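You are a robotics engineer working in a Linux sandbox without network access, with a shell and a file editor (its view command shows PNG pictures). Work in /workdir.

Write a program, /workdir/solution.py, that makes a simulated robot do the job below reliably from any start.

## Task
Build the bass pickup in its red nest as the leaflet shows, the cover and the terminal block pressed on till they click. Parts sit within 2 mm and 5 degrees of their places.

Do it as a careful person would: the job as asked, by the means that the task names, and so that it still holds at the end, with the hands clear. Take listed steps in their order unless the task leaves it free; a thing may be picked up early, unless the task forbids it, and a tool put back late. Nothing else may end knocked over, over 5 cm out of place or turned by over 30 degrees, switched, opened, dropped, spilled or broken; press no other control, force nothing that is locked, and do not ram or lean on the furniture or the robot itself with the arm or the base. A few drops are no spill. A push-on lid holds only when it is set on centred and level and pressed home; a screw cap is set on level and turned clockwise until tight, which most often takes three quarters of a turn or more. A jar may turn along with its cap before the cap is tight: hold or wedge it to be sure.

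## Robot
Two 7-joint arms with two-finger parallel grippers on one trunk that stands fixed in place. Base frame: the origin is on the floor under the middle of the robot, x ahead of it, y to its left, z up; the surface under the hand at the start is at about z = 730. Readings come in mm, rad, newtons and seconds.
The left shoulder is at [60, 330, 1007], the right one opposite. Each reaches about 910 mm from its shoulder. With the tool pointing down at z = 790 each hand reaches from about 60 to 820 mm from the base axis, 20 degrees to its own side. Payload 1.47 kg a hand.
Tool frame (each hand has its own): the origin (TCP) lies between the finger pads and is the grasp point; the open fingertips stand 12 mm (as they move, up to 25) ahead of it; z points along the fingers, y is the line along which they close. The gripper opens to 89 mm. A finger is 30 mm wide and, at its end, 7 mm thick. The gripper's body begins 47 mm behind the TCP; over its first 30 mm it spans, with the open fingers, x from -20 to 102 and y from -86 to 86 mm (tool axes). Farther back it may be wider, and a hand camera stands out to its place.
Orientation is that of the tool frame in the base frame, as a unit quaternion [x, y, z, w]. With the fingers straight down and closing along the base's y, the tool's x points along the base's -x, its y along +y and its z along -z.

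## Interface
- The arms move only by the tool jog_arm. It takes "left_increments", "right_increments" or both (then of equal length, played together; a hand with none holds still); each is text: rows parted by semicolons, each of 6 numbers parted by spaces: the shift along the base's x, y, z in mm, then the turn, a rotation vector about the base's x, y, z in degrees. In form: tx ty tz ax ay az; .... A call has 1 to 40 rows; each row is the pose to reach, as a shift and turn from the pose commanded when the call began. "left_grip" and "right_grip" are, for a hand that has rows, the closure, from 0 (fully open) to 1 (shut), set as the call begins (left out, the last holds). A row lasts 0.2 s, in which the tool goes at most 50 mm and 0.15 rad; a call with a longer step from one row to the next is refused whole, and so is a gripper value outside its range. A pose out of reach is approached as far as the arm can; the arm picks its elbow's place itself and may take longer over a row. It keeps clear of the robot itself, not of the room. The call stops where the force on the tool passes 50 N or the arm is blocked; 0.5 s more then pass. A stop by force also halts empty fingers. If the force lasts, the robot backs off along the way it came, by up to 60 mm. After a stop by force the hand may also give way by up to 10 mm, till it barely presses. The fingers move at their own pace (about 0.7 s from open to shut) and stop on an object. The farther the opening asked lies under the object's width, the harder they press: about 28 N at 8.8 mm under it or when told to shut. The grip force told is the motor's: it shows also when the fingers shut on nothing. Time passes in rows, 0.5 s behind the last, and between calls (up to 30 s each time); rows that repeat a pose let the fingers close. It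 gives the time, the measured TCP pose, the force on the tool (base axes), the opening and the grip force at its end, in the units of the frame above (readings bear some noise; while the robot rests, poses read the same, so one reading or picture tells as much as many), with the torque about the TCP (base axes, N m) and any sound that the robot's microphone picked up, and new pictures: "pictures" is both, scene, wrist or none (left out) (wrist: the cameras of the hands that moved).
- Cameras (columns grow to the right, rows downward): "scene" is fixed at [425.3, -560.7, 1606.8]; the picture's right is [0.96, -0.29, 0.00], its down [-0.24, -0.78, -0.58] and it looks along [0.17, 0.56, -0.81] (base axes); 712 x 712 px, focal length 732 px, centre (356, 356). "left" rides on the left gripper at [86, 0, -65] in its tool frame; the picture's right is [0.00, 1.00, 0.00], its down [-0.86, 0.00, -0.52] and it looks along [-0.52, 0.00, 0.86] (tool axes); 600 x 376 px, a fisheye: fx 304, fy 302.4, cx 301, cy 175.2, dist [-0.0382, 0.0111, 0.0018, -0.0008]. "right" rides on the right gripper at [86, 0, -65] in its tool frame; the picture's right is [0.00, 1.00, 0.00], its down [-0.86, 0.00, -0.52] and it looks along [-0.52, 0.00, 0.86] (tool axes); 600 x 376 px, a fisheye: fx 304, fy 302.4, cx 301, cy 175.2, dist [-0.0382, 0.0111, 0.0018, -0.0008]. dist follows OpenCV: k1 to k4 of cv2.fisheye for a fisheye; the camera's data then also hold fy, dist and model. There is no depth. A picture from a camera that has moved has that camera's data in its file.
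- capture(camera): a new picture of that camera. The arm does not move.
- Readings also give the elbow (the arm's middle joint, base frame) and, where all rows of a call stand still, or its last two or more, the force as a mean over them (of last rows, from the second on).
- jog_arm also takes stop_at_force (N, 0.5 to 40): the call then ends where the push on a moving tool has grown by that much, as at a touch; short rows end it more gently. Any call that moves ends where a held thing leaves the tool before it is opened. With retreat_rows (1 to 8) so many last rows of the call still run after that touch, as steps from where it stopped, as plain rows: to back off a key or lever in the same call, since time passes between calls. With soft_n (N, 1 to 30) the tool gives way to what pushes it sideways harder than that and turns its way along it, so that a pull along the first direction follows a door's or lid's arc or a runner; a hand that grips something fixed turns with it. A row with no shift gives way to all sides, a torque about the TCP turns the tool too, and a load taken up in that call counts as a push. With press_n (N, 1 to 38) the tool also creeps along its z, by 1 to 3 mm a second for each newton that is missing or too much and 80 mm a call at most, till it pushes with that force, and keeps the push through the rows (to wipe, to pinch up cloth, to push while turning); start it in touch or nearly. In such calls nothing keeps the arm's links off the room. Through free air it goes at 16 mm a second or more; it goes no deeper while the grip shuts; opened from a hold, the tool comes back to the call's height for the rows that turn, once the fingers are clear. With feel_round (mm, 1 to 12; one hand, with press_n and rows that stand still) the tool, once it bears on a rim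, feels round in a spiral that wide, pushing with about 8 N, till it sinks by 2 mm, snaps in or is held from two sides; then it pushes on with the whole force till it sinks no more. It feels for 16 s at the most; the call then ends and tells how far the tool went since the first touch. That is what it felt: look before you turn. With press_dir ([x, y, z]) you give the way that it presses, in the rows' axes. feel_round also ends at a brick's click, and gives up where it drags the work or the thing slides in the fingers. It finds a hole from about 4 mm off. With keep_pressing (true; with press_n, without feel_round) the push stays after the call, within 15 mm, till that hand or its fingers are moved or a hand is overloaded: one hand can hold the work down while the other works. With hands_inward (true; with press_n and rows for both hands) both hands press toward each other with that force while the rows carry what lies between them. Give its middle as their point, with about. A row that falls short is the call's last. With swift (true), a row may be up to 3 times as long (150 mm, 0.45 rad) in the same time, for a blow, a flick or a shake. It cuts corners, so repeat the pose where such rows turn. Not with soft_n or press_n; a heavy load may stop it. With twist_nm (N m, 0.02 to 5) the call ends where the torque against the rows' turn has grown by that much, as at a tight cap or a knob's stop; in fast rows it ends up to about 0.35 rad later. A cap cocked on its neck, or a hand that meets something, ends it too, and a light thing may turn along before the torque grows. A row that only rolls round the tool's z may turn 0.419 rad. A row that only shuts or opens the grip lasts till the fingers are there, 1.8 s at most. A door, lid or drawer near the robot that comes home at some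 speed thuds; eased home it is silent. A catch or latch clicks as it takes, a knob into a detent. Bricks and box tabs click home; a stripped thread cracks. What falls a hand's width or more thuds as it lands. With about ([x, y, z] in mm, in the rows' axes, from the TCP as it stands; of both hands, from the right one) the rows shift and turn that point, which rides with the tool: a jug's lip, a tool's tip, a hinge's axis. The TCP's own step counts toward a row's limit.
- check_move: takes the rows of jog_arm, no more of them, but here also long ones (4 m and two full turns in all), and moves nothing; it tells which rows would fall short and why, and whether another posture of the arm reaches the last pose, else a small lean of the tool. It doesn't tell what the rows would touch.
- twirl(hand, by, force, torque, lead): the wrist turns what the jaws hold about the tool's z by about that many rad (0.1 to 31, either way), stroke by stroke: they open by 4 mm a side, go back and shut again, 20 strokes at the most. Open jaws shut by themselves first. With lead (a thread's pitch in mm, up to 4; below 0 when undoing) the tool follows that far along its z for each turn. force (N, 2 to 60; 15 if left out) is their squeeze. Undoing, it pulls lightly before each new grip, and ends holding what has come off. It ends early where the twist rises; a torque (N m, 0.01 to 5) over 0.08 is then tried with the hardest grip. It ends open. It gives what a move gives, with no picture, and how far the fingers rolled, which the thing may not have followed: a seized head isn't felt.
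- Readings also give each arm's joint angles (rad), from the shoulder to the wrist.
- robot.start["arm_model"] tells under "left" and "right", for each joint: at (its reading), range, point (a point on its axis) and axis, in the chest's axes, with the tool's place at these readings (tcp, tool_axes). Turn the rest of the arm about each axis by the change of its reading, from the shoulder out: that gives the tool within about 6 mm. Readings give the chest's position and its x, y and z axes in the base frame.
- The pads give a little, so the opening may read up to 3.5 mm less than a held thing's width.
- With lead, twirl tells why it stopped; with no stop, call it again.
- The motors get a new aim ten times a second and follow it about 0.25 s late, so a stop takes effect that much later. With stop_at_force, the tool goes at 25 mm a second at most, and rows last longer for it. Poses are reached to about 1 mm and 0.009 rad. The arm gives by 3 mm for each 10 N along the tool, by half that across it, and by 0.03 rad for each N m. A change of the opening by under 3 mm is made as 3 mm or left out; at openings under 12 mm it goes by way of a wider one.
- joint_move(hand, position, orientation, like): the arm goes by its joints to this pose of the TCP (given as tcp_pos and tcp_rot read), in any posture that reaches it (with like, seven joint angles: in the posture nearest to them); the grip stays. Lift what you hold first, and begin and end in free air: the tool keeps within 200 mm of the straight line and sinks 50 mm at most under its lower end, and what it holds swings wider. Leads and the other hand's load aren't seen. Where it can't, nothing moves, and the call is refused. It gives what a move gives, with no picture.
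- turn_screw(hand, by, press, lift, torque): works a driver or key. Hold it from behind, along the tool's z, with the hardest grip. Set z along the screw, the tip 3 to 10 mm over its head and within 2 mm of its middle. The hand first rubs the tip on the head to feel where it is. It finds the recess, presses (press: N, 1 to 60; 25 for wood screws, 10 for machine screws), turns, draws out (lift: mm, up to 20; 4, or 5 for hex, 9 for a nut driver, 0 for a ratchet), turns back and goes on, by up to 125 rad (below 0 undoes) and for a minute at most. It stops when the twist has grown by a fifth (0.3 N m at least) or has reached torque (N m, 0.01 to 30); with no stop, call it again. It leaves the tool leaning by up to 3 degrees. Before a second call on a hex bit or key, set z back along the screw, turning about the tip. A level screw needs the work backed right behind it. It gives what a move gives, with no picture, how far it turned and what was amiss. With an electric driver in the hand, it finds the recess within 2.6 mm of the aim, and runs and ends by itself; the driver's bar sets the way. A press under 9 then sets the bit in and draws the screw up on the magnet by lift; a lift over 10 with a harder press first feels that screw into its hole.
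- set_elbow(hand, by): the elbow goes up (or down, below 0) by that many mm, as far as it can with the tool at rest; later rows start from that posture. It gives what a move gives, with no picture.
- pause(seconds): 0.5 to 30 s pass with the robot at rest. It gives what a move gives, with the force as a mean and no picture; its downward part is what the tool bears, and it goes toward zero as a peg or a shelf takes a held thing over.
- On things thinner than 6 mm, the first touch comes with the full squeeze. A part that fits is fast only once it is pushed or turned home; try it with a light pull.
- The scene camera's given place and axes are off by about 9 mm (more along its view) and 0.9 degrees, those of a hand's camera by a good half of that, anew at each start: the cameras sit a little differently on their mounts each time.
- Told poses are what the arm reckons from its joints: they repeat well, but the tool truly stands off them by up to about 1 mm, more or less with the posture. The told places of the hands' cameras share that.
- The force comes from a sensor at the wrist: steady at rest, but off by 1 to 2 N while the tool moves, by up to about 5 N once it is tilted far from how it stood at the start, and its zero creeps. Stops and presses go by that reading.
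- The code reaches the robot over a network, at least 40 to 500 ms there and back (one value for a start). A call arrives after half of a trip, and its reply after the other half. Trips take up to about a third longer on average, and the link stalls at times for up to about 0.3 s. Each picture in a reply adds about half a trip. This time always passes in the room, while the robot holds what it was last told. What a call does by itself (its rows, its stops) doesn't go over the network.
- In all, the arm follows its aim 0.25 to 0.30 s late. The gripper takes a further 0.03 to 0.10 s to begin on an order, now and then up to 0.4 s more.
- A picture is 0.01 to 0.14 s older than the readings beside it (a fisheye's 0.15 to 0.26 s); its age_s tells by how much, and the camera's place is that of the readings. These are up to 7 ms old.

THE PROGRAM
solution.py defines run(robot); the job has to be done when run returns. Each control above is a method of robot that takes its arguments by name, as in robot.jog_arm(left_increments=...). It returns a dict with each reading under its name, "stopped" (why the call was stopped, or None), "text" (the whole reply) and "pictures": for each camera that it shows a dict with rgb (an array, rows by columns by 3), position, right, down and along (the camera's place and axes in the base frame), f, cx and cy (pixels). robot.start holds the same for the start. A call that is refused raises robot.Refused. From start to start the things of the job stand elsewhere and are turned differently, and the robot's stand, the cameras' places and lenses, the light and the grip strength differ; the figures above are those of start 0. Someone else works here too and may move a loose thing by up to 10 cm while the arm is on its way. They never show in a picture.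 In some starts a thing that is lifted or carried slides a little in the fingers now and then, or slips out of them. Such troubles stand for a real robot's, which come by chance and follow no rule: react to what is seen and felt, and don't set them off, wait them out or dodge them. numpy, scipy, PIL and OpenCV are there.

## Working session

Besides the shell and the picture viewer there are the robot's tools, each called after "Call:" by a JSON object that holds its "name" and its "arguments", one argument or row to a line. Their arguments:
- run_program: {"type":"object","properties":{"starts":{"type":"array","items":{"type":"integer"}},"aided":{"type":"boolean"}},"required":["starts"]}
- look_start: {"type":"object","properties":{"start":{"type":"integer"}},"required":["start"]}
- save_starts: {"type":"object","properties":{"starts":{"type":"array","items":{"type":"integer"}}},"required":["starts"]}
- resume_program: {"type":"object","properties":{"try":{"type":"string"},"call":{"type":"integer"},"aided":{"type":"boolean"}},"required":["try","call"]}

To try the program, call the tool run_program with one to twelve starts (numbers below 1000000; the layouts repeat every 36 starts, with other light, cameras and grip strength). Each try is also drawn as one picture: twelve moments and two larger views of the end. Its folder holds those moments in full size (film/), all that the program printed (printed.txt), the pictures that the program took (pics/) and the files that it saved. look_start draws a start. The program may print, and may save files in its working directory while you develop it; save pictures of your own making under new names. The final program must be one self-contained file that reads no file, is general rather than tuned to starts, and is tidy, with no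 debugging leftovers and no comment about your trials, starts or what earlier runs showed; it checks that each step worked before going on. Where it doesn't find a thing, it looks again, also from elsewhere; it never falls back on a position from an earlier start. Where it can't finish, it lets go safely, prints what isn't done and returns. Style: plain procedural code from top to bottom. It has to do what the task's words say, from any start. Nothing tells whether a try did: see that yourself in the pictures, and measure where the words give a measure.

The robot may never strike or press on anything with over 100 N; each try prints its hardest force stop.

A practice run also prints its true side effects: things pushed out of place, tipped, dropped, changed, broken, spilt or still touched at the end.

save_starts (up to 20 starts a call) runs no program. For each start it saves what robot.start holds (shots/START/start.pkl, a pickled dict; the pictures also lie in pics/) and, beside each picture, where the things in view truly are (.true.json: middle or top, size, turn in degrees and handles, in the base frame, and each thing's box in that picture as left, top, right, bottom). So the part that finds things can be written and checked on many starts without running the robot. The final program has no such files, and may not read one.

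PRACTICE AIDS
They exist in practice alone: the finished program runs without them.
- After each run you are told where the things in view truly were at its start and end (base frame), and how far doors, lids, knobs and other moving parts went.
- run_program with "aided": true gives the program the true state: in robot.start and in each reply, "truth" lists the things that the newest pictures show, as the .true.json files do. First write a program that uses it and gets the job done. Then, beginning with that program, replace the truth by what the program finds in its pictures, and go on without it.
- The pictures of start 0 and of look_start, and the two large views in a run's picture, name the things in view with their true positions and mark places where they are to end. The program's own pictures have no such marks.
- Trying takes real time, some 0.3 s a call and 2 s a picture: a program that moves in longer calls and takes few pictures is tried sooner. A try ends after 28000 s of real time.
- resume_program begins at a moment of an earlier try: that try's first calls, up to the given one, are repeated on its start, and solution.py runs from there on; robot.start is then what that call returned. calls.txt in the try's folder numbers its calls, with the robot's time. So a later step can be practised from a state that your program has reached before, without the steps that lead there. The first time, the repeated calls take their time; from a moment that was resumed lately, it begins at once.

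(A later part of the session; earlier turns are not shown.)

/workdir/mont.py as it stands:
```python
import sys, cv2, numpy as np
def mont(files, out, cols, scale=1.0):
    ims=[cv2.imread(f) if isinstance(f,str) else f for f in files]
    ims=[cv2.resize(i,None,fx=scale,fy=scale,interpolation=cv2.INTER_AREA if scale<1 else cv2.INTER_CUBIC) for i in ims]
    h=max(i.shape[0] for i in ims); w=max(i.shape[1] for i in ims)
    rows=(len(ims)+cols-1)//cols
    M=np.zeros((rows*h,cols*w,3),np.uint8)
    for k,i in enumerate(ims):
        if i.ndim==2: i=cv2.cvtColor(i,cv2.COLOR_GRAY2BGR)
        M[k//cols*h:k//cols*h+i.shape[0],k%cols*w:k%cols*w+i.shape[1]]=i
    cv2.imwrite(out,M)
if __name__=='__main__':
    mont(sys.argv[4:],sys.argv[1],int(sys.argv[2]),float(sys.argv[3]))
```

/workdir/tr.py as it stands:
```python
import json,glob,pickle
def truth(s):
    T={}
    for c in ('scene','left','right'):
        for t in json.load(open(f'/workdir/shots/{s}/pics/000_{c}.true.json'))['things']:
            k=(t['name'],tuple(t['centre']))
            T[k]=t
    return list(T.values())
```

```bash
cd /workdir && sed -n 1,290p src/d_vision.py
```

```text
# ---------------------------------------------------------------- colours

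# log(red / green) and log(blue / green), counted from those of the mat
COLOURS = {"mat": (0, 0), "wood": (0.57, -0.33), "grey": (0.43, -0.01), "green": (-0.07, -0.35),
           "cream": (0.47, -0.17), "orange": (0.95, -0.52), "red": (1.38, -0.14)}
USUAL_SHARE = {"baseplate": 0.5, "spacer": 0.55, "magnet": 0.5, "cream": 0.85, "black": 0.55,
               "pole": 0.5, "cover": 0.65, "block": 0.6}
COLOUR_OF = {"nest": "red", "baseplate": "green", "spacer": "wood", "magnet": "grey", "cream": "cream",
             "black": "grey", "pole": "grey", "cover": "grey", "block": "orange"}


def chroma(rgb):
    logs = np.log(cv2.GaussianBlur(rgb.astype(np.float32), (0, 0), 0.7) + 8)
    return logs[..., [0, 2]] - logs[..., 1:2]


def mat_tint(views):
    """The mat's colour as this camera sees it."""
    values = np.concatenate([chroma(view["rgb"])[::3, ::3].reshape(-1, 2) for view in views])
    tint = np.array([-0.42, 0.0])
    for radius in (0.25, 0.15, 0.1):
        tint = np.median(values[np.linalg.norm(values - tint, axis=1) < radius], 0)
    return tint


def colour_map(view, colour):
    """For each pixel, how surely it has that colour."""
    if "colours" not in view:
        values = chroma(view["rgb"]) - arms[view["hand"]]["tint"].astype(np.float32)
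        misses = np.array([np.sum((values - np.float32(centre)) ** 2, -1) for centre in COLOURS.values()])
        weights = np.exp((misses.min(0) - misses) / (2 * 0.07 ** 2))
        view["colours"] = dict(zip(COLOURS, np.uint8(255 * weights / weights.sum(0))))
    maps = view["colours"]
    return (maps[colour] + np.float32(0.6 * (colour in ("wood", "grey"))) * maps["cream"]) / np.float32(255)


# ---------------------------------------------------------------- fitting edge models to pictures

def view_tool(view):
    return frame(arms[view["hand"]]["offset"]) @ view["told"]


def camera(view):
    return view_tool(view) @ arms[view["hand"]]["mount"]


def finger_shadows(width, grow=1.5):
    """Boxes, in the tool's frame, for what of the gripper can hide a thing from its camera."""
    tip = fingertip(width)
    boxes = [box(0, 0, -90, -55, 60, 150)]
    for s in (1, -1):
        boxes += [box(0, s * (width / 2 + 3.8 + grow / 2), tip - 18, tip + grow, 30 + 2 * grow, 7.6 + 2 * grow),
                  box(0, s * (width / 2 + 6.3 + grow / 2), tip - 42, tip - 15, 30 + 2 * grow, 12.6 + 2 * grow),
                  box(0, s * (width / 2 + 16), tip - 90, tip - 38, 40, 46)]
    return boxes


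def finger_edges(width):
    tip, half = fingertip(width), width / 2
    return np.vstack([piece for s in (1, -1) for piece in (
        edge((15, s * (half + 7.6), tip - 15), (15, s * (half + 7.6), tip - 4), X, X, 1),
        edge((13.5, s * (half + 2.5), tip), (13.5, s * (half + 5.2), tip), X, X, 0.4),
        edge((-10, s * half, tip - 1.8), (10, s * half, tip - 1.8), X, X, 1.5),
        edge((-14.75, s * half, tip - 20), (-14.75, s * half, tip - 6), X, X, 1.5))])


def edge_places(model, pose):
    """Places and directions of a model's samples, for a pose in the camera's frame."""
    points, tangents = carry(pose, model[:, :3]), model[:, 3:6] @ pose[:3, :3].T
    return points + model[:, 12:] * unit(np.cross(tangents, points)), tangents


def in_picture(view, points):
    pixels = to_pixels(view, points)
    height, width = view["rgb"].shape[:2]
    return ((pixels > 4) & (pixels < (width - 5, height - 5))).all(-1) & (unit(points)[..., 2] > 0.53)


def visible_edges(view, model, pose, boxes, outline=False):
    """The samples that show in a view; with outline, only those on the thing's silhouette."""
    points, _ = edge_places(model, pose)
    facing = np.sum(model[:, 6:12].reshape(-1, 2, 3) @ pose[:3, :3].T * -unit(points)[:, None], -1)
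    shown = (facing.max(1) > 0.05) & in_picture(view, points) & ~hidden(np.zeros(3), points, boxes)
    return model[shown & (facing.min(1) < 0.1)] if outline else model[shown]


def edge_normals(view, model, pose):
    """The samples' pixels, and the unit normals of their edges there, pointing out of the thing."""
    points, tangents = edge_places(model, pose)
    pixels = to_pixels(view, points)
    along = unit(to_pixels(view, points + 0.1 * tangents) - pixels)
    normals = np.stack([-along[:, 1], along[:, 0]], 1)
    outward = (model[:, 6:9] + model[:, 9:12]) @ pose[:3, :3].T + points - carry(pose, model[:, :3])
    signs = np.sum((to_pixels(view, points + 0.1 * outward) - pixels) * normals, 1)
    return pixels, np.where(signs[:, None] < 0, -normals, normals)


def seek_edges(view, model, pose, reach, colour):
    """Where the picture's edge lies nearest to each sample: pixels, normals and weights.

    With a colour, the edge sought is where that colour ends."""
    pixels, normals = edge_normals(view, model, pose)
    steps = np.arange(-reach - 2.5, reach + 2.51, 0.5)
    sideways = np.arange(-1.5, 1.6)[:, None] * (normals[:, None, ::-1] * (1, -1))
    grid = (pixels[:, None] + steps[:, None] * normals[:, None])[:, :, None] + sideways[:, None]
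    profile = sample(view["light"] if colour is None else colour_map(view, colour), grid).mean(2)
    slope = 2 * ndimage.gaussian_filter1d(profile, 1.3, axis=1, order=1, mode="nearest")
    if colour is None:
        slope = np.linalg.norm(slope, axis=2)
        strength = 116 * slope / (profile.mean(2) + 0.004) ** 0.55
    else:
        slope = np.maximum(-slope, 0)
        strength = 70 * slope
    peaks = (slope >= np.roll(slope, -1, 1)) & (slope > np.roll(slope, 1, 1)) & (np.abs(steps) <= reach + 0.25)
    merit = np.where(peaks, strength / (strength + 10) * np.exp(-(steps / reach) ** 2), 0)
    rows, best = np.arange(len(model)), np.clip(merit.argmax(1), 1, len(steps) - 2)
    before, at, after = (slope[rows, best + k] for k in (-1, 0, 1))
    found = steps[best] + 0.5 * np.clip(0.5 * (before - after) / (before - 2 * at + after - 1e-12), -0.5, 0.5)
    power = np.where(merit.max(1) > 0, strength[rows, best] ** 2, 0)
    return pixels + found[:, None] * normals, normals, power / (power + 36)


def solve(scene, spread, reaches, colour=None, start=None):
    """The numbers that lay a scene's models on their pictures' edges, and the share of edges met.

    scene(numbers) lists (view, model, pose, hiding boxes), the last two in the camera's frame.
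    Each number is expected within its spread of zero."""
    spread = np.asarray(spread, float)
    numbers, free = np.zeros(len(spread)) if start is None else start.copy(), np.flatnonzero(spread)
    for reach in reaches:
        items = scene(numbers)
        models = [visible_edges(view, model, pose, boxes, colour is not None) for view, model, pose, boxes in items]
        if sum(map(len, models)) < 8:
            return numbers, 0.0
        found = [seek_edges(item[0], model, item[2], reach, colour) for item, model in zip(items, models)]
        targets, normals, weights = (np.concatenate(parts) for parts in zip(*found))
        trials = [numbers] + [numbers + 1e-3 * np.eye(len(spread))[k] for k in free]
        pixels = np.array([np.concatenate([to_pixels(item[0], edge_places(model, item[2])[0])
                                           for item, model in zip(scene(trial), models)]) for trial in trials])
        misses = np.sum((pixels - targets) * normals, -1)
        slopes, step = (misses[1:] - misses[0]).T / 1e-3, np.zeros(len(free))
        for k in range(8):
            trust = weights / (1 + ((misses[0] + slopes @ step) / max(0.3, 0.6 * reach / (1 + k))) ** 2)
            step = -np.linalg.solve(slopes.T @ (slopes * trust[:, None]) + np.diag(spread[free] ** -2.0),
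                                    slopes.T @ (trust * misses[0]) + numbers[free] / spread[free] ** 2)
        numbers[free] += step
    return numbers, float(np.mean(weights * np.exp(-((misses[0] + slopes @ step) / 0.8) ** 2)))


def fit(views, model, pose, spread, reaches=(3, 2, 1.5), colour=None, hiders=(), start=None):
    """A model's pose, refined on pictures within the spread (mm, degrees, own axes), and the share of edges met."""
    backs = [inverse(camera(view)) for view in views]
    boxes = [moved(back @ view_tool(view), finger_shadows(view["width"])) + moved(back, hiders)
             for view, back in zip(views, backs)]
    if start is not None:
        step = inverse(pose) @ start
        start = np.r_[step[:3, 3], turn_between(frame(), step)]

    def scene(six):
        trial = pose @ nudge(six)
        return [(view, model, back @ trial, hiding) for view, back, hiding in zip(views, backs, boxes)]

    numbers, share = solve(scene, spread, reaches, colour, start)
    return pose @ nudge(numbers), share


# ---------------------------------------------------------------- searching the bench by colour

def level_grid(region, level, step):
    """Points over a region (x from, x to, y from, y to)."""
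    xs, ys = np.meshgrid(np.arange(*region[:2], step), np.arange(*region[2:], step), indexing="ij")
    return np.stack([xs, ys, np.full(xs.shape, level)], -1).astype(np.float32)


def open_pixels(view, known):
    """For each pixel, whether it shows something else than the fingers and the known boxes."""
    clear = np.zeros(view["rgb"].shape[:2], np.uint8)
    cv2.circle(clear, (int(view["cx"]), int(view["cy"])), int(view["fx"]), 1, -1)
    clear[[0, 1, -2, -1]] = clear[:, [0, 1, -2, -1]] = 0
    boxes = moved(view_tool(view), finger_shadows(view["width"], 2.0)) + list(known)
    for centre, half in moved(inverse(camera(view)), boxes):
        for outline in to_pixels(view, carry(centre, CUBE_FACES * half)):
            cv2.fillPoly(clear, [outline.round().astype(np.int32)], 0)
    return clear.astype(np.float32)


def plan_view(views, colour, grid, known=()):
    """The share of a colour at each point of a grid, over all views, and how well each point is seen."""
    total, seen = np.zeros(grid.shape[:2], np.float32), np.zeros(grid.shape[:2], np.float32)
    for view in views:
        back = inverse(camera(view)).astype(np.float32)
        points = np.float32(grid) @ back[:3, :3].T + back[:3, 3]
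        clear = open_pixels(view, known)
        both = sample(np.dstack([clear, clear * colour_map(view, colour)]), to_pixels(view, points))
        weight = (300 * float(camera(view)[2, 3] - grid[0, 0, 2]) / np.einsum("ijk,ijk->ij", points, points)) ** 2
        seen += weight * both[..., 0]
        total += weight * both[..., 1]
    return total / (seen + 1e-3), seen


def stencil(length, width, yaw, step):
    """A kernel that rewards a colour inside a footprint, and counts it against the bands around it."""
    radius = int((np.hypot(length, width) / 2 + 12) / step)
    xs, ys = np.mgrid[-radius:radius + 1, -radius:radius + 1] * step
    along, across = np.abs(carry(turn(Z, -yaw), np.stack([xs, ys, 0 * xs], -1))[..., :2]).transpose(2, 0, 1)
    if length == width:
        along = across = np.hypot(xs, ys)
    gap = 2.0 + 0.06 * width
    beyond, beside = along - length / 2, across - width / 2
    inside = (beyond <= -1) & (beside <= -1)
    sides = (beside > gap) & (beside <= gap + 4) & ((length == width) | (beyond < 0))
    ends = (beyond > gap) & (beyond <= gap + 4) & ((length == width) | (beside < 0))
    return np.float32(inside / inside.sum() - 0.7 * sides / sides.sum() - 0.6 * ends / ends.sum())


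def match(views, colour, footprint, grid, count=1, known=(), allowed=True):
    """The best places on a grid for a footprint of that colour: a list of (score, frame)."""
    length, width = footprint
    share, _ = plan_view(views, colour, grid, known)
    best, yaws = np.full(share.shape, -9, np.float32), np.zeros(share.shape, np.float32)
    for yaw in [0] if length == width else np.arange(0, 180, 7.5 if length > 3 * width else 15):
        score = cv2.filter2D(share, -1, stencil(length, width, yaw, grid[1, 0, 0] - grid[0, 0, 0]),
                             borderType=cv2.BORDER_CONSTANT)
        yaws[score > best] = yaw
        best = np.maximum(best, score)
    best, found = np.where(allowed, best, -9), []
    for _ in range(count):
        i, j = np.unravel_index(best.argmax(), best.shape)
        found.append((float(best[i, j]), frame(grid[i, j]) @ turn(Z, yaws[i, j])))
        near = np.s_[max(i - 80, 0):i + 80, max(j - 80, 0):j + 80]
        local = np.abs(carry(inverse(found[-1][1]), grid[near]))
        best[near][(local[..., 0] < 0.5 * length + 6) & (local[..., 1] < 0.5 * width + 6)] = -9
    return found


# ---------------------------------------------------------------- the cameras, the nest and its surroundings

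WORK, TABLE = (340, 960, -640, 620), 730.0


def rough_nest(views):
    score, pose = match(views, "red", (176, 90), level_grid(WORK, TABLE + MAT_HEIGHT + NEST_HEIGHT, 3.0))[0]
    return pose if score > 0.5 else None


def calibrate(hand, views, nest):
    """Fit a camera's mount to its views of the nest and of its own fingers. Returns the nest and the share met."""
    def unpack(numbers):
        return MOUNT @ nudge(numbers[:6]), nest @ nudge(np.r_[numbers[6:9], 0, 0, numbers[9]])

    def scene(numbers, model, fingers=False):
        mount, pose = unpack(numbers)
        back = inverse(mount)
        items = [(view, model, back @ inverse(view["told"]) @ pose, moved(back, finger_shadows(view["width"], 4)))
                 for view in views]
        return items + [(view, finger_edges(view["width"]), back, []) for view in views if fingers]

    body = np.vstack([rim(0, 0, 0, 176, 90, 6, step=4), rim(0, 0, -NEST_HEIGHT, 176, 90, 6, face=-Z, step=4)])
    spread = np.array([4, 4, 7, 0.6, 0.6, 0.6, 9, 9, 0, 4])
    numbers, _ = solve(lambda trial: scene(trial, body), spread, (16, 12, 8, 5, 3), "red")
    arms[hand]["mount"], nest = unpack(numbers)
    label = level_grid((66, 84, -43, -36), 0, 1.0)
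    nest = min([nest, nest @ turn(Z, 180)], key=lambda pose: plan_view(views[-2:], "red", carry(pose, label))[0].mean())
    nest, numbers[6:] = nest @ shift(2), 0
    numbers, _ = solve(lambda trial: scene(trial, EDGES["nest"]), spread, (4, 3), start=numbers)
    spread[8] = 3
    numbers, share = solve(lambda trial: scene(trial, EDGES["nest"], True), spread, (8, 6, 4, 3, 2, 1.5), start=numbers)
    arms[hand]["mount"], nest = unpack(numbers)
    return nest, share


def rectangle_box(points, low, high, grow):
    (x, y), (length, width), yaw = cv2.minAreaRect(points[:, :2].astype(np.float32))
    return shift(x, y, (low + high) / 2) @ turn(Z, yaw), np.array([length + grow, width + grow, high - low]) / 2


def patches(mask, least):
    """The connected patches of a mask with at least that many points, the largest first."""
    _, labels, stats, _ = cv2.connectedComponentsWithStats(mask.astype(np.uint8))
    areas = stats[1:, cv2.CC_STAT_AREA]
    return [labels == k + 1 for k in np.argsort(-areas) if areas[k] >= least]


def on_mat(points, margin=0.0):
    centre, half = bench["floors"][1]
    return (np.abs(carry(inverse(centre), points))[..., :2] < half[:2] - margin).all(-1)
```

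```bash
cd /workdir && sed -n 290,530p src/d_vision.py
```

```text
def floor_under(points):
    return bench["nest"][2, 3] - NEST_HEIGHT - MAT_HEIGHT * ~on_mat(points)


def bare_around(points):
    """How far (mm) the mat was seen to be bare around points."""
    return sample(bench["bare"], (points[..., 1::-1] - (WORK[2], WORK[0])) / 2)


def map_bench(views):
    """Find the mat, its bare places and the leaflet that stands on it."""
    level = bench["nest"][2, 3] - NEST_HEIGHT
    grid = level_grid(WORK, level, 2.0)
    share, seen = plan_view(views, "mat", grid)
    mat = rectangle_box(grid[patches(ndimage.binary_opening(share > 0.5, iterations=2), 1)[0]], level - MAT_HEIGHT, level, 4)
    bench["floors"] = [box(650, 0, level - 200, level - MAT_HEIGHT, 1400, 2400), mat]
    bench["bare"] = np.float32(2 * ndimage.distance_transform_edt(share > 0.6))
    bench["leaflet"], bench["racks"] = [], []
    behind = (share < 0.5) & (seen > 0.02) & (grid[..., 0] > bench["nest"][0, 3] + 70) & on_mat(grid)
    for sheet in patches(cv2.morphologyEx(behind.astype(np.uint8), cv2.MORPH_OPEN, np.ones((45, 45))), 1)[:1]:
        foot = grid[sheet][grid[sheet][:, 0] < grid[sheet][:, 0].min() + 25]
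        bench["leaflet"].append((shift(foot[:, 0].min() - 2, (foot[:, 1].max() + foot[:, 1].min()) / 2, level)
                                 @ turn(Y, 30) @ shift(60, 0, 170), np.array([60, np.ptp(foot[:, 1]) / 2 + 4, 170])))


def map_racks(views):
    """Find the low wooden racks and rests on the mat."""
    level = bench["nest"][2, 3] - NEST_HEIGHT
    grid = level_grid(WORK, level + REST_HEIGHT, 2.0)
    share, _ = plan_view(views, "wood", grid, known_boxes(1.5))
    wood = ndimage.binary_closing((share > 0.45) & on_mat(grid, 25), iterations=2)
    bench["racks"] = [rectangle_box(grid[patch], level, level + REST_HEIGHT, 4) for patch in patches(wood, 8)]


# ---------------------------------------------------------------- finding the parts

def known_boxes(grow, but=None):
    """Boxes for the leaflet, the nest and the larger parts, except the part at that pose."""
    boxes = bench["leaflet"] + assembly()
    for kind in loose.keys() - {"pole"}:
        boxes += [solid for pose in loose[kind] if pose is not but for solid in moved(pose, SOLIDS[kind])]
    return moved(frame(), boxes, grow)


def around(pose, reach):
    x, y = pose[:2, 3]
    return x - reach, min(x + reach, WORK[1]), y - reach, y + reach


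def candidates(views, kind, region, count, but=None):
    """Rough poses, with their scores and the best first, at which the views may show a part."""
    length, width, height = SIZE[kind]
    known, found = known_boxes(2.5, but), []
    mat = bench["nest"][2, 3] - NEST_HEIGHT
    floors = {"spacer": (mat + REST_HEIGHT, mat), "magnet": (mat + REST_HEIGHT, mat)}.get(
        kind, (mat,) if length > 70 else (mat, mat - MAT_HEIGHT))
    ways = {"pole": [(0, (9, 9), 22), (90, (22, 7), 7)], "block": [(90, (15, 22), 12)]}.get(
        kind, [(0, (length, width), height)])
    for floor in floors:
        for roll, footprint, top in ways:
            grid = level_grid(region, floor + top, 2.5 if length > 70 else 1.5)
            allowed = ~on_mat(grid, 1) if floor < mat else on_mat(grid, -60 if length > 70 else -5)
            for score, pose in match(views, COLOUR_OF[kind], footprint, grid, count, known, allowed):
                found.append((score, pose @ shift(z=half_height(kind, turn(Y, roll)) - top) @ turn(Y, roll)))
    kept = []
    for score, pose in sorted(found, key=lambda item: -item[0]):
        if all(np.linalg.norm((pose - other)[:2, 3]) > (20 if roll_of(pose) else 13) for _, other in kept):
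            kept.append((score, pose))
    return kept[:count]


def upright_spread(pose, sideways, up, tip, spin):
    """Spreads for a fit, in the axes of a part that may lie rolled."""
    lying = roll_of(pose) % 180
    return [up, sideways, sideways, spin, tip, tip] if lying else [sideways, sideways, up, tip, tip, spin]


def slid_to(view, pose, level):
    """The pose at another height that a view shows at the same place."""
    way = pose[:3, 3] - camera(view)[:3, 3]
    return frame(way * (level - pose[2, 3]) / way[2]) @ pose


def face_marks(view, pose, side):
    """How grey (screws) and how dark (socket) the middle of the block's upper (1) or lower (-1) face looks."""
    ys = np.arange(-8, 8.1, 0.5)
    strips = np.array([[(x, y, 7.5 * side) for y in ys] for x in (0, -4.6, 4.6)])
    pixels = to_pixels(view, carry(inverse(camera(view)) @ pose, strips))
    redness, light = sample(chroma(view["rgb"])[..., 0], pixels), sample(view["light"][..., 0], pixels)
    grey = np.median(redness[1:]) - np.percentile(redness[0], 25)
    dark = 1 - np.median(light[0]) / np.median(light[1:])
    return grey, dark


def refine_block(views, rough, outlined, edged):
    """Tell a standing block from a lying one by its upper face, and a lying one's screws from its socket."""
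    view, (x, y, _) = views[0], rough[:3, 3]
    floors = {float(floor_under(np.array([x + dx, y + dy, 0]))) for dx in (-12, 12) for dy in (-12, 12)}
    fits = {}
    for roll in (0, 90):
        ways = [slid_to(view, frame(rough[:3, 3]) @ turn(Z, heading(rough[:3, 1]) + spin) @ turn(Y, roll),
                        floor + half_height("block", turn(Y, roll))) for floor in floors for spin in (0, 45, 90, 135)]
        fits[roll] = max((edged(way, outlined(way, 0.5, 0), 0.7, 0.3) for way in ways), key=lambda result: result[1])
    grey, dark = face_marks(view, fits[0][0], 1)
    if fits[0][1] > 0.7 * fits[90][1] and (grey > 0.2 or dark > 0.5):
        return fits[0][0] @ turn(Y, 0 if grey > 0.2 and dark < 0.75 else 180), fits[0][1]
    pose, share = fits[90]
    toward = unit(camera(view)[:3, 3] - pose[:3, 3]) @ pose[:3, 2]
    screws = face_marks(view, pose, np.sign(toward))[0] > 0.08 if abs(toward) > 0.42 else None
    backward = pose[:3, 2] @ rough[:3, 2] < 0 if screws is None else screws != (toward > 0)
    return (pose @ turn(X, 180) if backward else pose), share


def refine(views, kind, rough, but=None):
    """The pose of a loose part from a rough one, and the share of its edges that the views bear out."""
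    hiders = [solid for solid in known_boxes(0, but) if np.linalg.norm(solid[0][:3, 3] - rough[:3, 3]) < 170]
    views = sorted(views, key=lambda view: np.linalg.norm(camera(view)[:3, 3] - rough[:3, 3]))
    views = [view for view in views if in_picture(view, carry(inverse(camera(view)), rough[:3, 3]))][:3] or views[:1]
    scale = 300 / np.linalg.norm(camera(views[0])[:3, 3] - rough[:3, 3])
    disc = kind == "pole" and not roll_of(rough)

    def outlined(pose, up, tip):
        reaches = [max(reach * scale, 2.5) for reach in (7, 5, 3, 2, 1)[0 if SIZE[kind][0] > 70 else 1:]]
        return fit(views, OUTLINES["disc" if disc else kind], pose, upright_spread(pose, 5, up, tip, 0 if disc else 15),
                   reaches, COLOUR_OF[kind], hiders)[0]

    def edged(pose, start, up, tip):
        return fit(views, OUTLINES["disc"] if disc else EDGES[kind], pose,
                   upright_spread(pose, 4, up, tip, 0 if disc else 15), (max(1.2 * scale, 3), 3, 2, 1.5, 1.5),
                   None, hiders, start)

    if kind == "block":
        return refine_block(views, rough, outlined, edged)
    if SIZE[kind][0] < 70:
        return edged(rough, outlined(rough, 0, 0), 0.3 if kind == "pole" else 1.2, 0)
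    level, free = outlined(rough, 0, 0), outlined(rough, 6, 5)
    half = free @ nudge(np.r_[0, 0, 0, turn_between(frame(), inverse(free) @ level) / 2])
    flips = [frame(), turn(Z, 180)] if kind == "baseplate" else [frame()]
    starts = (level, free, half, outlined(slid_to(views[0], level, level[2, 3] + 10), 6, 5))
    pose, _ = max((edged(rough @ flip, start @ flip, 6, 8) for start in starts for flip in flips),
                  key=lambda result: result[1])
    return edged(pose, None, 6, 8)


def colour_share(view, kind, pose):
    """How much of a part's upper face shows its colour."""
    rest = pose @ turn(Y, -roll_of(pose))
    length, width, height = np.abs(turn(Y, roll_of(pose))[:3, :3]) @ SIZE[kind]
    spots = np.stack(np.meshgrid(*[np.linspace(-0.3, 0.3, 7) * side for side in (length, width)], [height / 2]), -1)
    points = carry(inverse(camera(view)) @ rest, spots.reshape(-1, 3))
    return float(np.mean(sample(colour_map(view, COLOUR_OF[kind]), to_pixels(view, points)) * in_picture(view, points)))


def examine(view, kind, guess):
    """The pose of a part that is thought to lie at a guess, from one close view; None if it doesn't show."""
    def tried(rough):
        pose, share = refine([view], kind, rough, guess)
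        return share * min(colour_share(view, kind, pose) / 0.4, 1) / USUAL_SHARE[kind], pose

    results = [tried(guess)]
    if results[0][0] < 0.75:
        found = candidates([view], kind, around(guess, 130), 3 if kind == "pole" else 1, guess)
        others = [pose for pose in loose[kind] if pose is not guess]
        results += [tried(pose) for score, pose in found
                    if score > 0.3 and all(np.linalg.norm((pose - other)[:2, 3]) > 9 for other in others)]
    merit, pose = max(results, key=lambda result: result[0])
    return pose if merit > 0.55 else None


def map_poles(views, region, least):
    """Add the poles that the views show in a region to the list of loose ones."""
    poles = loose.setdefault("pole", [])
    wanted = sum(kind_of(name) == "pole" for name in SEATS if name not in fitted)
    for score, pose in candidates(views, "pole", region, wanted) if wanted else ():
        if score > least and all(np.linalg.norm((pose - other)[:2, 3]) > (20 if roll_of(pose) or roll_of(other) else 13)
                                 for other in poles):
            poles.append(pose)


def map_parts(views):
    """Find all the parts that are not in yet, the most telling ones first."""
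    loose.clear()
    for kind in ("baseplate", "block", "cream", "cover", "magnet", "spacer", "black"):
        wanted = sum(kind_of(name) == kind for name in SEATS if name not in fitted)
        found = [pose for score, pose in candidates(views, kind, WORK, wanted) if score > 0.25] if wanted else []
        loose[kind] = [refine(views, kind, pose)[0] for pose in found]
    map_racks(views)
    map_poles(views, WORK, 0.45)


# ---------------------------------------------------------------- the held part and its seat

def sight_assembly(view, hiders):
    """What a view adds to the known place of the nest and all in it, as a frame to put in front of their poses."""
    pieces = [EDGES["nest"]]
    for name in fitted:
        if kind_of(name) != "pole":
            pose, model = inverse(bench["nest"]) @ pose_in_nest(name), EDGES[kind_of(name)].copy()
            model[:, :3] = carry(pose, model[:, :3])
            model[:, 3:12] = (model[:, 3:12].reshape(-1, 3) @ pose[:3, :3].T).reshape(-1, 9)
            pieces.append(model)
    nest, share = fit([view], np.vstack(pieces), bench["nest"], [2, 2, 2, 0.4, 0.4, 0.6], (7, 5, 3, 2, 1.5),
                      hiders=hiders + moved(frame(), assembly(), -0.4))
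    return nest @ inverse(bench["nest"]), share


def sight_seat(view, name, hiders):
    """A part's seat as a view shows it, measured on the part that guides it."""
    mend, _ = sight_assembly(view, hiders)
    if name == "baseplate":
        return mend @ seat_of(name)
    guide = "baseplate" if kind_of(name) != "pole" else "cream bobbin" if SEATS[name][1, 3] > 0 else "black bobbin"
    pose, _ = fit([view], EDGES[kind_of(guide)], mend @ pose_in_nest(guide), [0.3, 0.3, 0.2, 0.05, 0.05, 0.2], (2, 1.5, 1.5),
                  hiders=hiders + moved(mend, assembly(), -0.4))
    return pose @ (SEATS[name] if guide == "baseplate" else inverse(SEATS[guide]) @ SEATS[name])


def sight_held(view, kind, held, up=1.0):
    """A held part's pose in the tool's frame, from where it was last known, and how well its edges are met."""
    prior = view_tool(view) @ held
    long = SIZE[kind][0] > 50
    spread = np.array([2, 0.4, up, 0.7 if long else 0.2, 1.5 if long else 0.7, 0 if kind == "pole" else 1.0])
    pose, share = fit([view], EDGES[kind], prior, spread, (6, 4, 3, 2, 1.5, 1.5))
    return inverse(view_tool(view)) @ pose, share


def sight_fitted(view, name):
    """Where a part that has been let go stands, in its seat's frame, and the share of its edges met."""
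    kind = kind_of(name)
    seat = sight_seat(view, name, moved(seat_of(name), SOLIDS[kind], 1.0))
    hiders = moved(seat @ inverse(seat_of(name)), assembly(), -0.4)
    model, spread = (OUTLINES["disc"], [0.3, 0.3, 5, 0, 0, 0]) if kind == "pole" else (EDGES[kind], [0.7, 0.7, 4, 1, 3, 1])
    pose, share = max((fit([view], model, seat, spread, (4, 3, 2, 1.5, 1.5), None, hiders, raised(seat, height))
                       for height in np.arange(0, ENTRY[kind] + 1, 2.0)), key=lambda result: result[1])
    return inverse(seat) @ pose, share * min(colour_share(view, kind, pose) / 0.4, 1)
```

```bash
cd /workdir && cat src/e_planning.py; cat dv.py; cat lib.py | head -80
```

```text
# ---------------------------------------------------------------- planning a move

# How far the fingertips may reach down a part's side, the deepest first.
DEPTHS = {"baseplate": (4.0, 3.2, 2.5), "spacer": (2.8, 4.5), "magnet": (2.8, 4.5), "cream": (10, 7, 4.5),
          "black": (10, 7, 4.5), "pole": (8.2, 12, 16), "cover": (14, 9), "block": (10.5, 8.5, 6.5)}
SEAT_TILTS = (0, 7, 14, 20, 26, 33, -7, -14)
TILTS = SEAT_TILTS + (40, 46, -20, -27)
FLIP_TILTS = (48, 52, 56, -22, -26, -30, -34)


def snug_opening(width):
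    return max(width + 4.5, 12.5)


def grasps(kind, roll, tilts, crosswise=False):
    """The ways to hold a part that lies with this roll: costs, tool frames in the part's frame, and its width.

    A positive tilt leans the hand so that its camera rises."""
    rest = turn(Y, -roll) @ turn(Z, 90 * crosswise)
    length, width, height = np.abs(rest[:3, :3].T) @ SIZE[kind]
    face = np.stack(np.meshgrid(np.arange(0.5 - length / 2, length / 2), [0],
                                np.arange(0.25 - height / 2, height / 2, 0.5)), -1).reshape(-1, 3)
    if kind == "pole":
        face = face[np.abs(face[:, 2 if roll else 0]) < 1.3]
    offsets = (0, -8, 8, -16, 16) if length > 30 else np.arange(-8, 8.1, 2 if roll else 4)
    found = []
    for tilt in tilts:
        slope = abs(np.sin(np.radians(tilt)))
        for depth in (d for d in DEPTHS[kind] if d < height):
            anchor = min(15, 0.4 * depth / max(slope, 1e-3))
            for offset in offsets:
                hold = (shift(offset, 0, height / 2 - depth + anchor * slope) @ turn(Y, tilt) @ DOWN
                        @ shift(np.sign(tilt) * (15 - anchor), 0, -fingertip(width)))
                on_pad = carry(inverse(hold), face)
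                on_pad = (np.abs(on_pad[:, 0]) < 15) & (on_pad[:, 2] < fingertip(width))
                if on_pad.sum() >= 16:
                    cost = (60 / on_pad.sum() + abs(face[on_pad, 0].mean()) / 6 + abs(offset) / 20
                            + (tilt / 12) ** 2 * (1 if tilt > 0 else 2))
                    found += [(cost, rest @ hold), (cost, rest @ turn(Z, 180) @ hold)]
    return np.array([cost for cost, _ in found]), np.array([hold for _, hold in found]), width


def take_cost(hand, takes):
    """Strain, turning from where the hand is, and a penalty near grasps that have failed."""
    def angle_from(other):
        return np.degrees(np.arccos(np.clip((np.sum(takes[..., :3, :3] * other[:3, :3], (-1, -2)) - 1) / 2, -1, 1)))

    cost = np.maximum(strain(hand, takes), strain(hand, raised(takes, 40)))
    cost = cost + angle_from(tool(hand)) / 200 + (0 if hand == session.get("hand") else 0.6)
    for failed in session["failed"]:
        near = np.linalg.norm(takes[..., :3, 3] - failed[:3, 3], axis=-1) + angle_from(failed)
        cost = cost + 6 * np.exp(-near / 8)
    return cost


def best_move(kind, pose, ways, goals, goal_costs, slide, skew=0):
    """The cheapest way for one hand to take a part and let it go at most `slide` above one of the goals.

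    With a skew, the jaws come down at that angle to the part and turn it as they shut."""
    costs, holds, width = ways
    rest, squared = obstacles(but=pose), pose @ turn(Z, skew)
    best = {"cost": np.inf}
    if not len(goals) or (skew and lift_needed(raised(squared, 2)[None], SOLIDS[kind], rest)[0] > 0):
        return best
    near = rest + moved(squared, SOLIDS[kind])
    wide = width / np.cos(np.radians(skew)) + 36 * abs(np.tan(np.radians(skew))) + 10
    openings = (min(wide, FULL_OPEN),) * 2 if skew else (wide, snug_opening(width))
    spins = spins_of(kind)[:12] if kind == "pole" and not roll_of(pose) else np.array([frame()])
    takes = (squared @ spins)[None] @ holds[:, None]
    take_costs = np.array([take_cost(hand, takes) for hand in HANDS]) + costs[:, None] + abs(skew) / 5
    bounds = take_costs.min(2)
    for h, g in zip(*np.unravel_index(np.argsort(bounds, axis=None), bounds.shape)):
        if bounds[h, g] + goal_costs.min() >= best["cost"]:
            break
        puts = goals @ holds[g]
        put_costs = goal_costs + np.maximum(strain(HANDS[h], puts), strain(HANDS[h], raised(puts, 25)))
        if bounds[h, g] + put_costs.min() >= best["cost"]:
            continue
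        lifts = np.array([lift_needed(takes[g], hand_boxes(width, opening), near) for opening in openings])
        options = np.where(lifts < -0.4, take_costs[h, g] + [[0], [2]], np.inf)
        o, s = np.unravel_index(options.argmin(), options.shape)
        keep = np.flatnonzero(options[o, s] + put_costs < best["cost"])
        if not len(keep):
            continue
        drops = np.maximum(lift_needed(puts[keep], hand_boxes(width, snug_opening(width)), rest) + 0.4, 0)
        totals = np.where(drops <= slide, options[o, s] + put_costs[keep] + drops * 2 / (slide + 1), np.inf)
        k = totals.argmin()
        if totals[k] < best["cost"]:
            best = {"cost": totals[k], "hand": HANDS[h], "take": takes[g, s], "grasp": holds[g], "width": width,
                    "opening": openings[o], "goal": goals[keep[k]], "drop": drops[k], "seat": False}
    return best


def seat_of(name):
    return (bench["nest"] if name == "baseplate" else pose_in_nest("baseplate")) @ SEATS[name]


def free_spots(name, pose, roll):
    """Poses on the bare mat, with their costs, from which the next move of a part with this roll is easy."""
    kind = kind_of(name)
    level = bench["nest"][2, 3] - NEST_HEIGHT
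    rest = obstacles(but=pose)
    points = level_grid((420, 720, -320, 321), level + 4, 10.0).reshape(-1, 3)
    room = np.minimum(gap_to(points, rest[2:]), bare_around(points))
    awkward = np.maximum(45 - room, 0) / 10 + np.hypot(points[:, 0] - 520, points[:, 1] / 2) / 80
    chosen = []
    for k in np.argsort(np.where(room > 20, awkward, np.inf))[:np.sum(room > 20)]:
        if len(chosen) < 40 and all(np.linalg.norm(points[k] - points[j]) > 28 for j in chosen):
            chosen.append(k)
    rolled = turn(Y, roll)
    goals = np.array([shift(*points[k, :2], level + half_height(kind, rolled)) @ turn(Z, yaw) @ rolled
                      for k in chosen for yaw in range(0, 360, 30)]).reshape(-1, 4, 4)
    seat = seat_of(name)
    hands = HANDS if roll else [min(HANDS, key=lambda hand: np.linalg.norm(to_shoulder(hand, seat @ DOWN)))]
    hold_costs, holds, width = grasps(kind, roll, (52,) if roll else (0,))
    onward = np.full(len(goals), np.inf)
    for hold in [hold for hold in holds[np.argsort(hold_costs)] if (turn(Y, max(roll - 90, 0)) @ hold)[2, 2] < 0][:2]:
        clear = lift_needed(goals @ hold, hand_boxes(width, width + 14), rest) < 0
        onward = np.minimum(onward, np.where(clear, np.min([strain(hand, goals @ hold) for hand in hands], 0), np.inf))
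    corners = goals[:, None] @ (CUBE_FACES[2, ::4] * SIZE[kind] / 2 @ np.eye(3, 4) + (0, 0, 0, 1))[..., None]
    free = (bare_around(corners[..., :3, 0]).min(1) > 2) & (lift_needed(goals, moved(frame(), SOLIDS[kind][:1], 5), rest[2:]) < 0)
    costs = np.repeat(awkward[chosen], 12) + onward + np.where(free, 0, np.inf)
    return goals[np.isfinite(costs)], costs[np.isfinite(costs)]


def plan(name, pose):
    """The next move for a part: to its seat if a hand can do that well, else to a better pose on the mat."""
    kind, roll = kind_of(name), roll_of(pose)
    if roll:
        goals, costs = free_spots(name, pose, roll - 90)
        short = goals @ turn(Y, 12 if kind == "block" else 7)
        short[:, 2, 3] += 1.0
        onward = best_move(kind, pose, grasps(kind, roll, FLIP_TILTS), np.concatenate([goals, short]),
                           np.r_[costs, costs + 2], 3.0 if kind == "block" else 1.5)
        if np.isfinite(onward["cost"]):
            return onward
    else:
        seats = seat_of(name) @ spins_of(kind)
        onward = best_move(kind, pose, grasps(kind, 0, SEAT_TILTS), seats, np.zeros(len(seats)), SLIDE[kind])
        onward["seat"] = True
        if onward["cost"] < 10:
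            return onward
    usual, (goals, costs) = grasps(kind, roll, TILTS), free_spots(name, pose, roll)
    moves = [best_move(kind, pose, usual, goals, costs + 3, 1.0), onward]
    if min(move["cost"] for move in moves) > 15:
        if kind == "block":
            moves.append(best_move(kind, pose, grasps(kind, roll, TILTS, True), goals, costs + 3, 1.0))
        elif SIZE[kind][0] > 4 * SIZE[kind][1]:
            moves += [best_move(kind, pose, usual, goals, costs + 3, 1.0, skew) for skew in (-15, 15, -30, 30, -45, 45)]
    move = min(moves, key=lambda move: move["cost"])
    return move if np.isfinite(move["cost"]) else None
exec(open('/workdir/lib.py').read())
import pickle,glob,time
from mont import mont
RUNS=sorted(glob.glob('/workdir/runs/00[89]_*'))
def load(run):
    D=pickle.load(open(run+'/data.pkl','rb'))
    for v in D: v['light']=(v['rgb'].astype(np.float32)/255)**2.2
    return D
def crop(v,point,mm,size=200,gam=0.8,cam=None):
    C=v['told']@MOUNT if cam is None else cam; p=carry(inverse(C),point); uv=to_pixels(v,p); s=size/(2*mm*304/np.linalg.norm(p))
    M=np.array([[-1/s,0,uv[0]+size/2/s],[0,-1/s,uv[1]+size/2/s]])
    im=cv2.warpAffine(v['rgb'],M,(size,size),flags=cv2.INTER_CUBIC|cv2.WARP_INVERSE_MAP)
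    return ((im/255)**gam*255).astype(np.uint8)[...,::-1].copy()
def setup(D,verbose=True):
    for h in HANDS: arms[h]={'biases':[],'offset':np.zeros(3),'mount':MOUNT,'tint':mat_tint([v for v in D if v['hand']==h and v['tag']=='survey'])}
    N={}; S={}
    n0=rough_nest([v for v in D if v['tag']=='survey'])
    for h in HANDS:
        V=[v for v in D if v['hand']==h and v['tag'] in('survey','nest')]
        N[h],S[h]=calibrate(h,V,n0)
    bench.clear(); loose.clear(); fitted.clear()
    bench['nest']=N['right'].copy(); bench['nest'][:3,3]=(N['right'][:3,3]+N['left'][:3,3])/2
    for h in HANDS: arms[h]['offset']=bench['nest'][:3,3]-N[h][:3,3]
    V=[v for v in D if v['tag'] in('survey','nest')]
    map_bench(V)
    if verbose:
        m=lambda h:np.r_[(inverse(MOUNT)@arms[h]['mount'])[:3,3],turn_between(frame(),inverse(MOUNT)@arms[h]['mount'])]
        print('nest',bench['nest'][:3,3],'%.2f %.2f'%(heading(N['right'][:3,0]),heading(N['left'][:3,0])),'off',arms['left']['offset'],'share %.2f %.2f'%(S['right'],S['left']),m('right'),m('left'))
    return V
def drawfit(view,model,pose,size=300,hiders=(),pad=10,gam=0.7):
    back=inverse(camera(view)); P=back@pose
    m=visible_edges(view,model,P,moved(back@view_tool(view),finger_shadows(view['width']))+moved(back,hiders))
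    if not len(m): return np.zeros((size,size,3),np.uint8)
    uv=to_pixels(view,edge_places(m,P)[0]); lo=uv.min(0)-pad; hi=uv.max(0)+pad; sc=size/(hi-lo).max()
    M=np.array([[-1/sc,0,hi[0]],[0,-1/sc,hi[1]]])
    im=cv2.warpAffine(view['rgb'],M,tuple(((hi-lo)*sc).astype(int)),flags=cv2.INTER_CUBIC|cv2.WARP_INVERSE_MAP)
    im=((im/255)**gam*255).astype(np.uint8)[...,::-1].copy()
    for q in (hi-uv)*sc: cv2.circle(im,(int(q[0]*8),int(q[1]*8)),6,(0,255,255),-1,cv2.LINE_AA,3)
    return im

from tr import truth
def start_truth(run,D):
    T={}
    for t in truth(int(run.split('start')[1])%36)+[t for v in D[:10] for t in v['truth']]: T[(t['name'],tuple(t['centre']))]=t
    return list(T.values())
import glob as _g
for _f in sorted(_g.glob('/workdir/src/*.py')): exec(compile(open(_f).read(),_f,'exec'))
exec(open('/workdir/dev_world.py').read())
np.set_printoptions(precision=2,suppress=True,linewidth=200)
```

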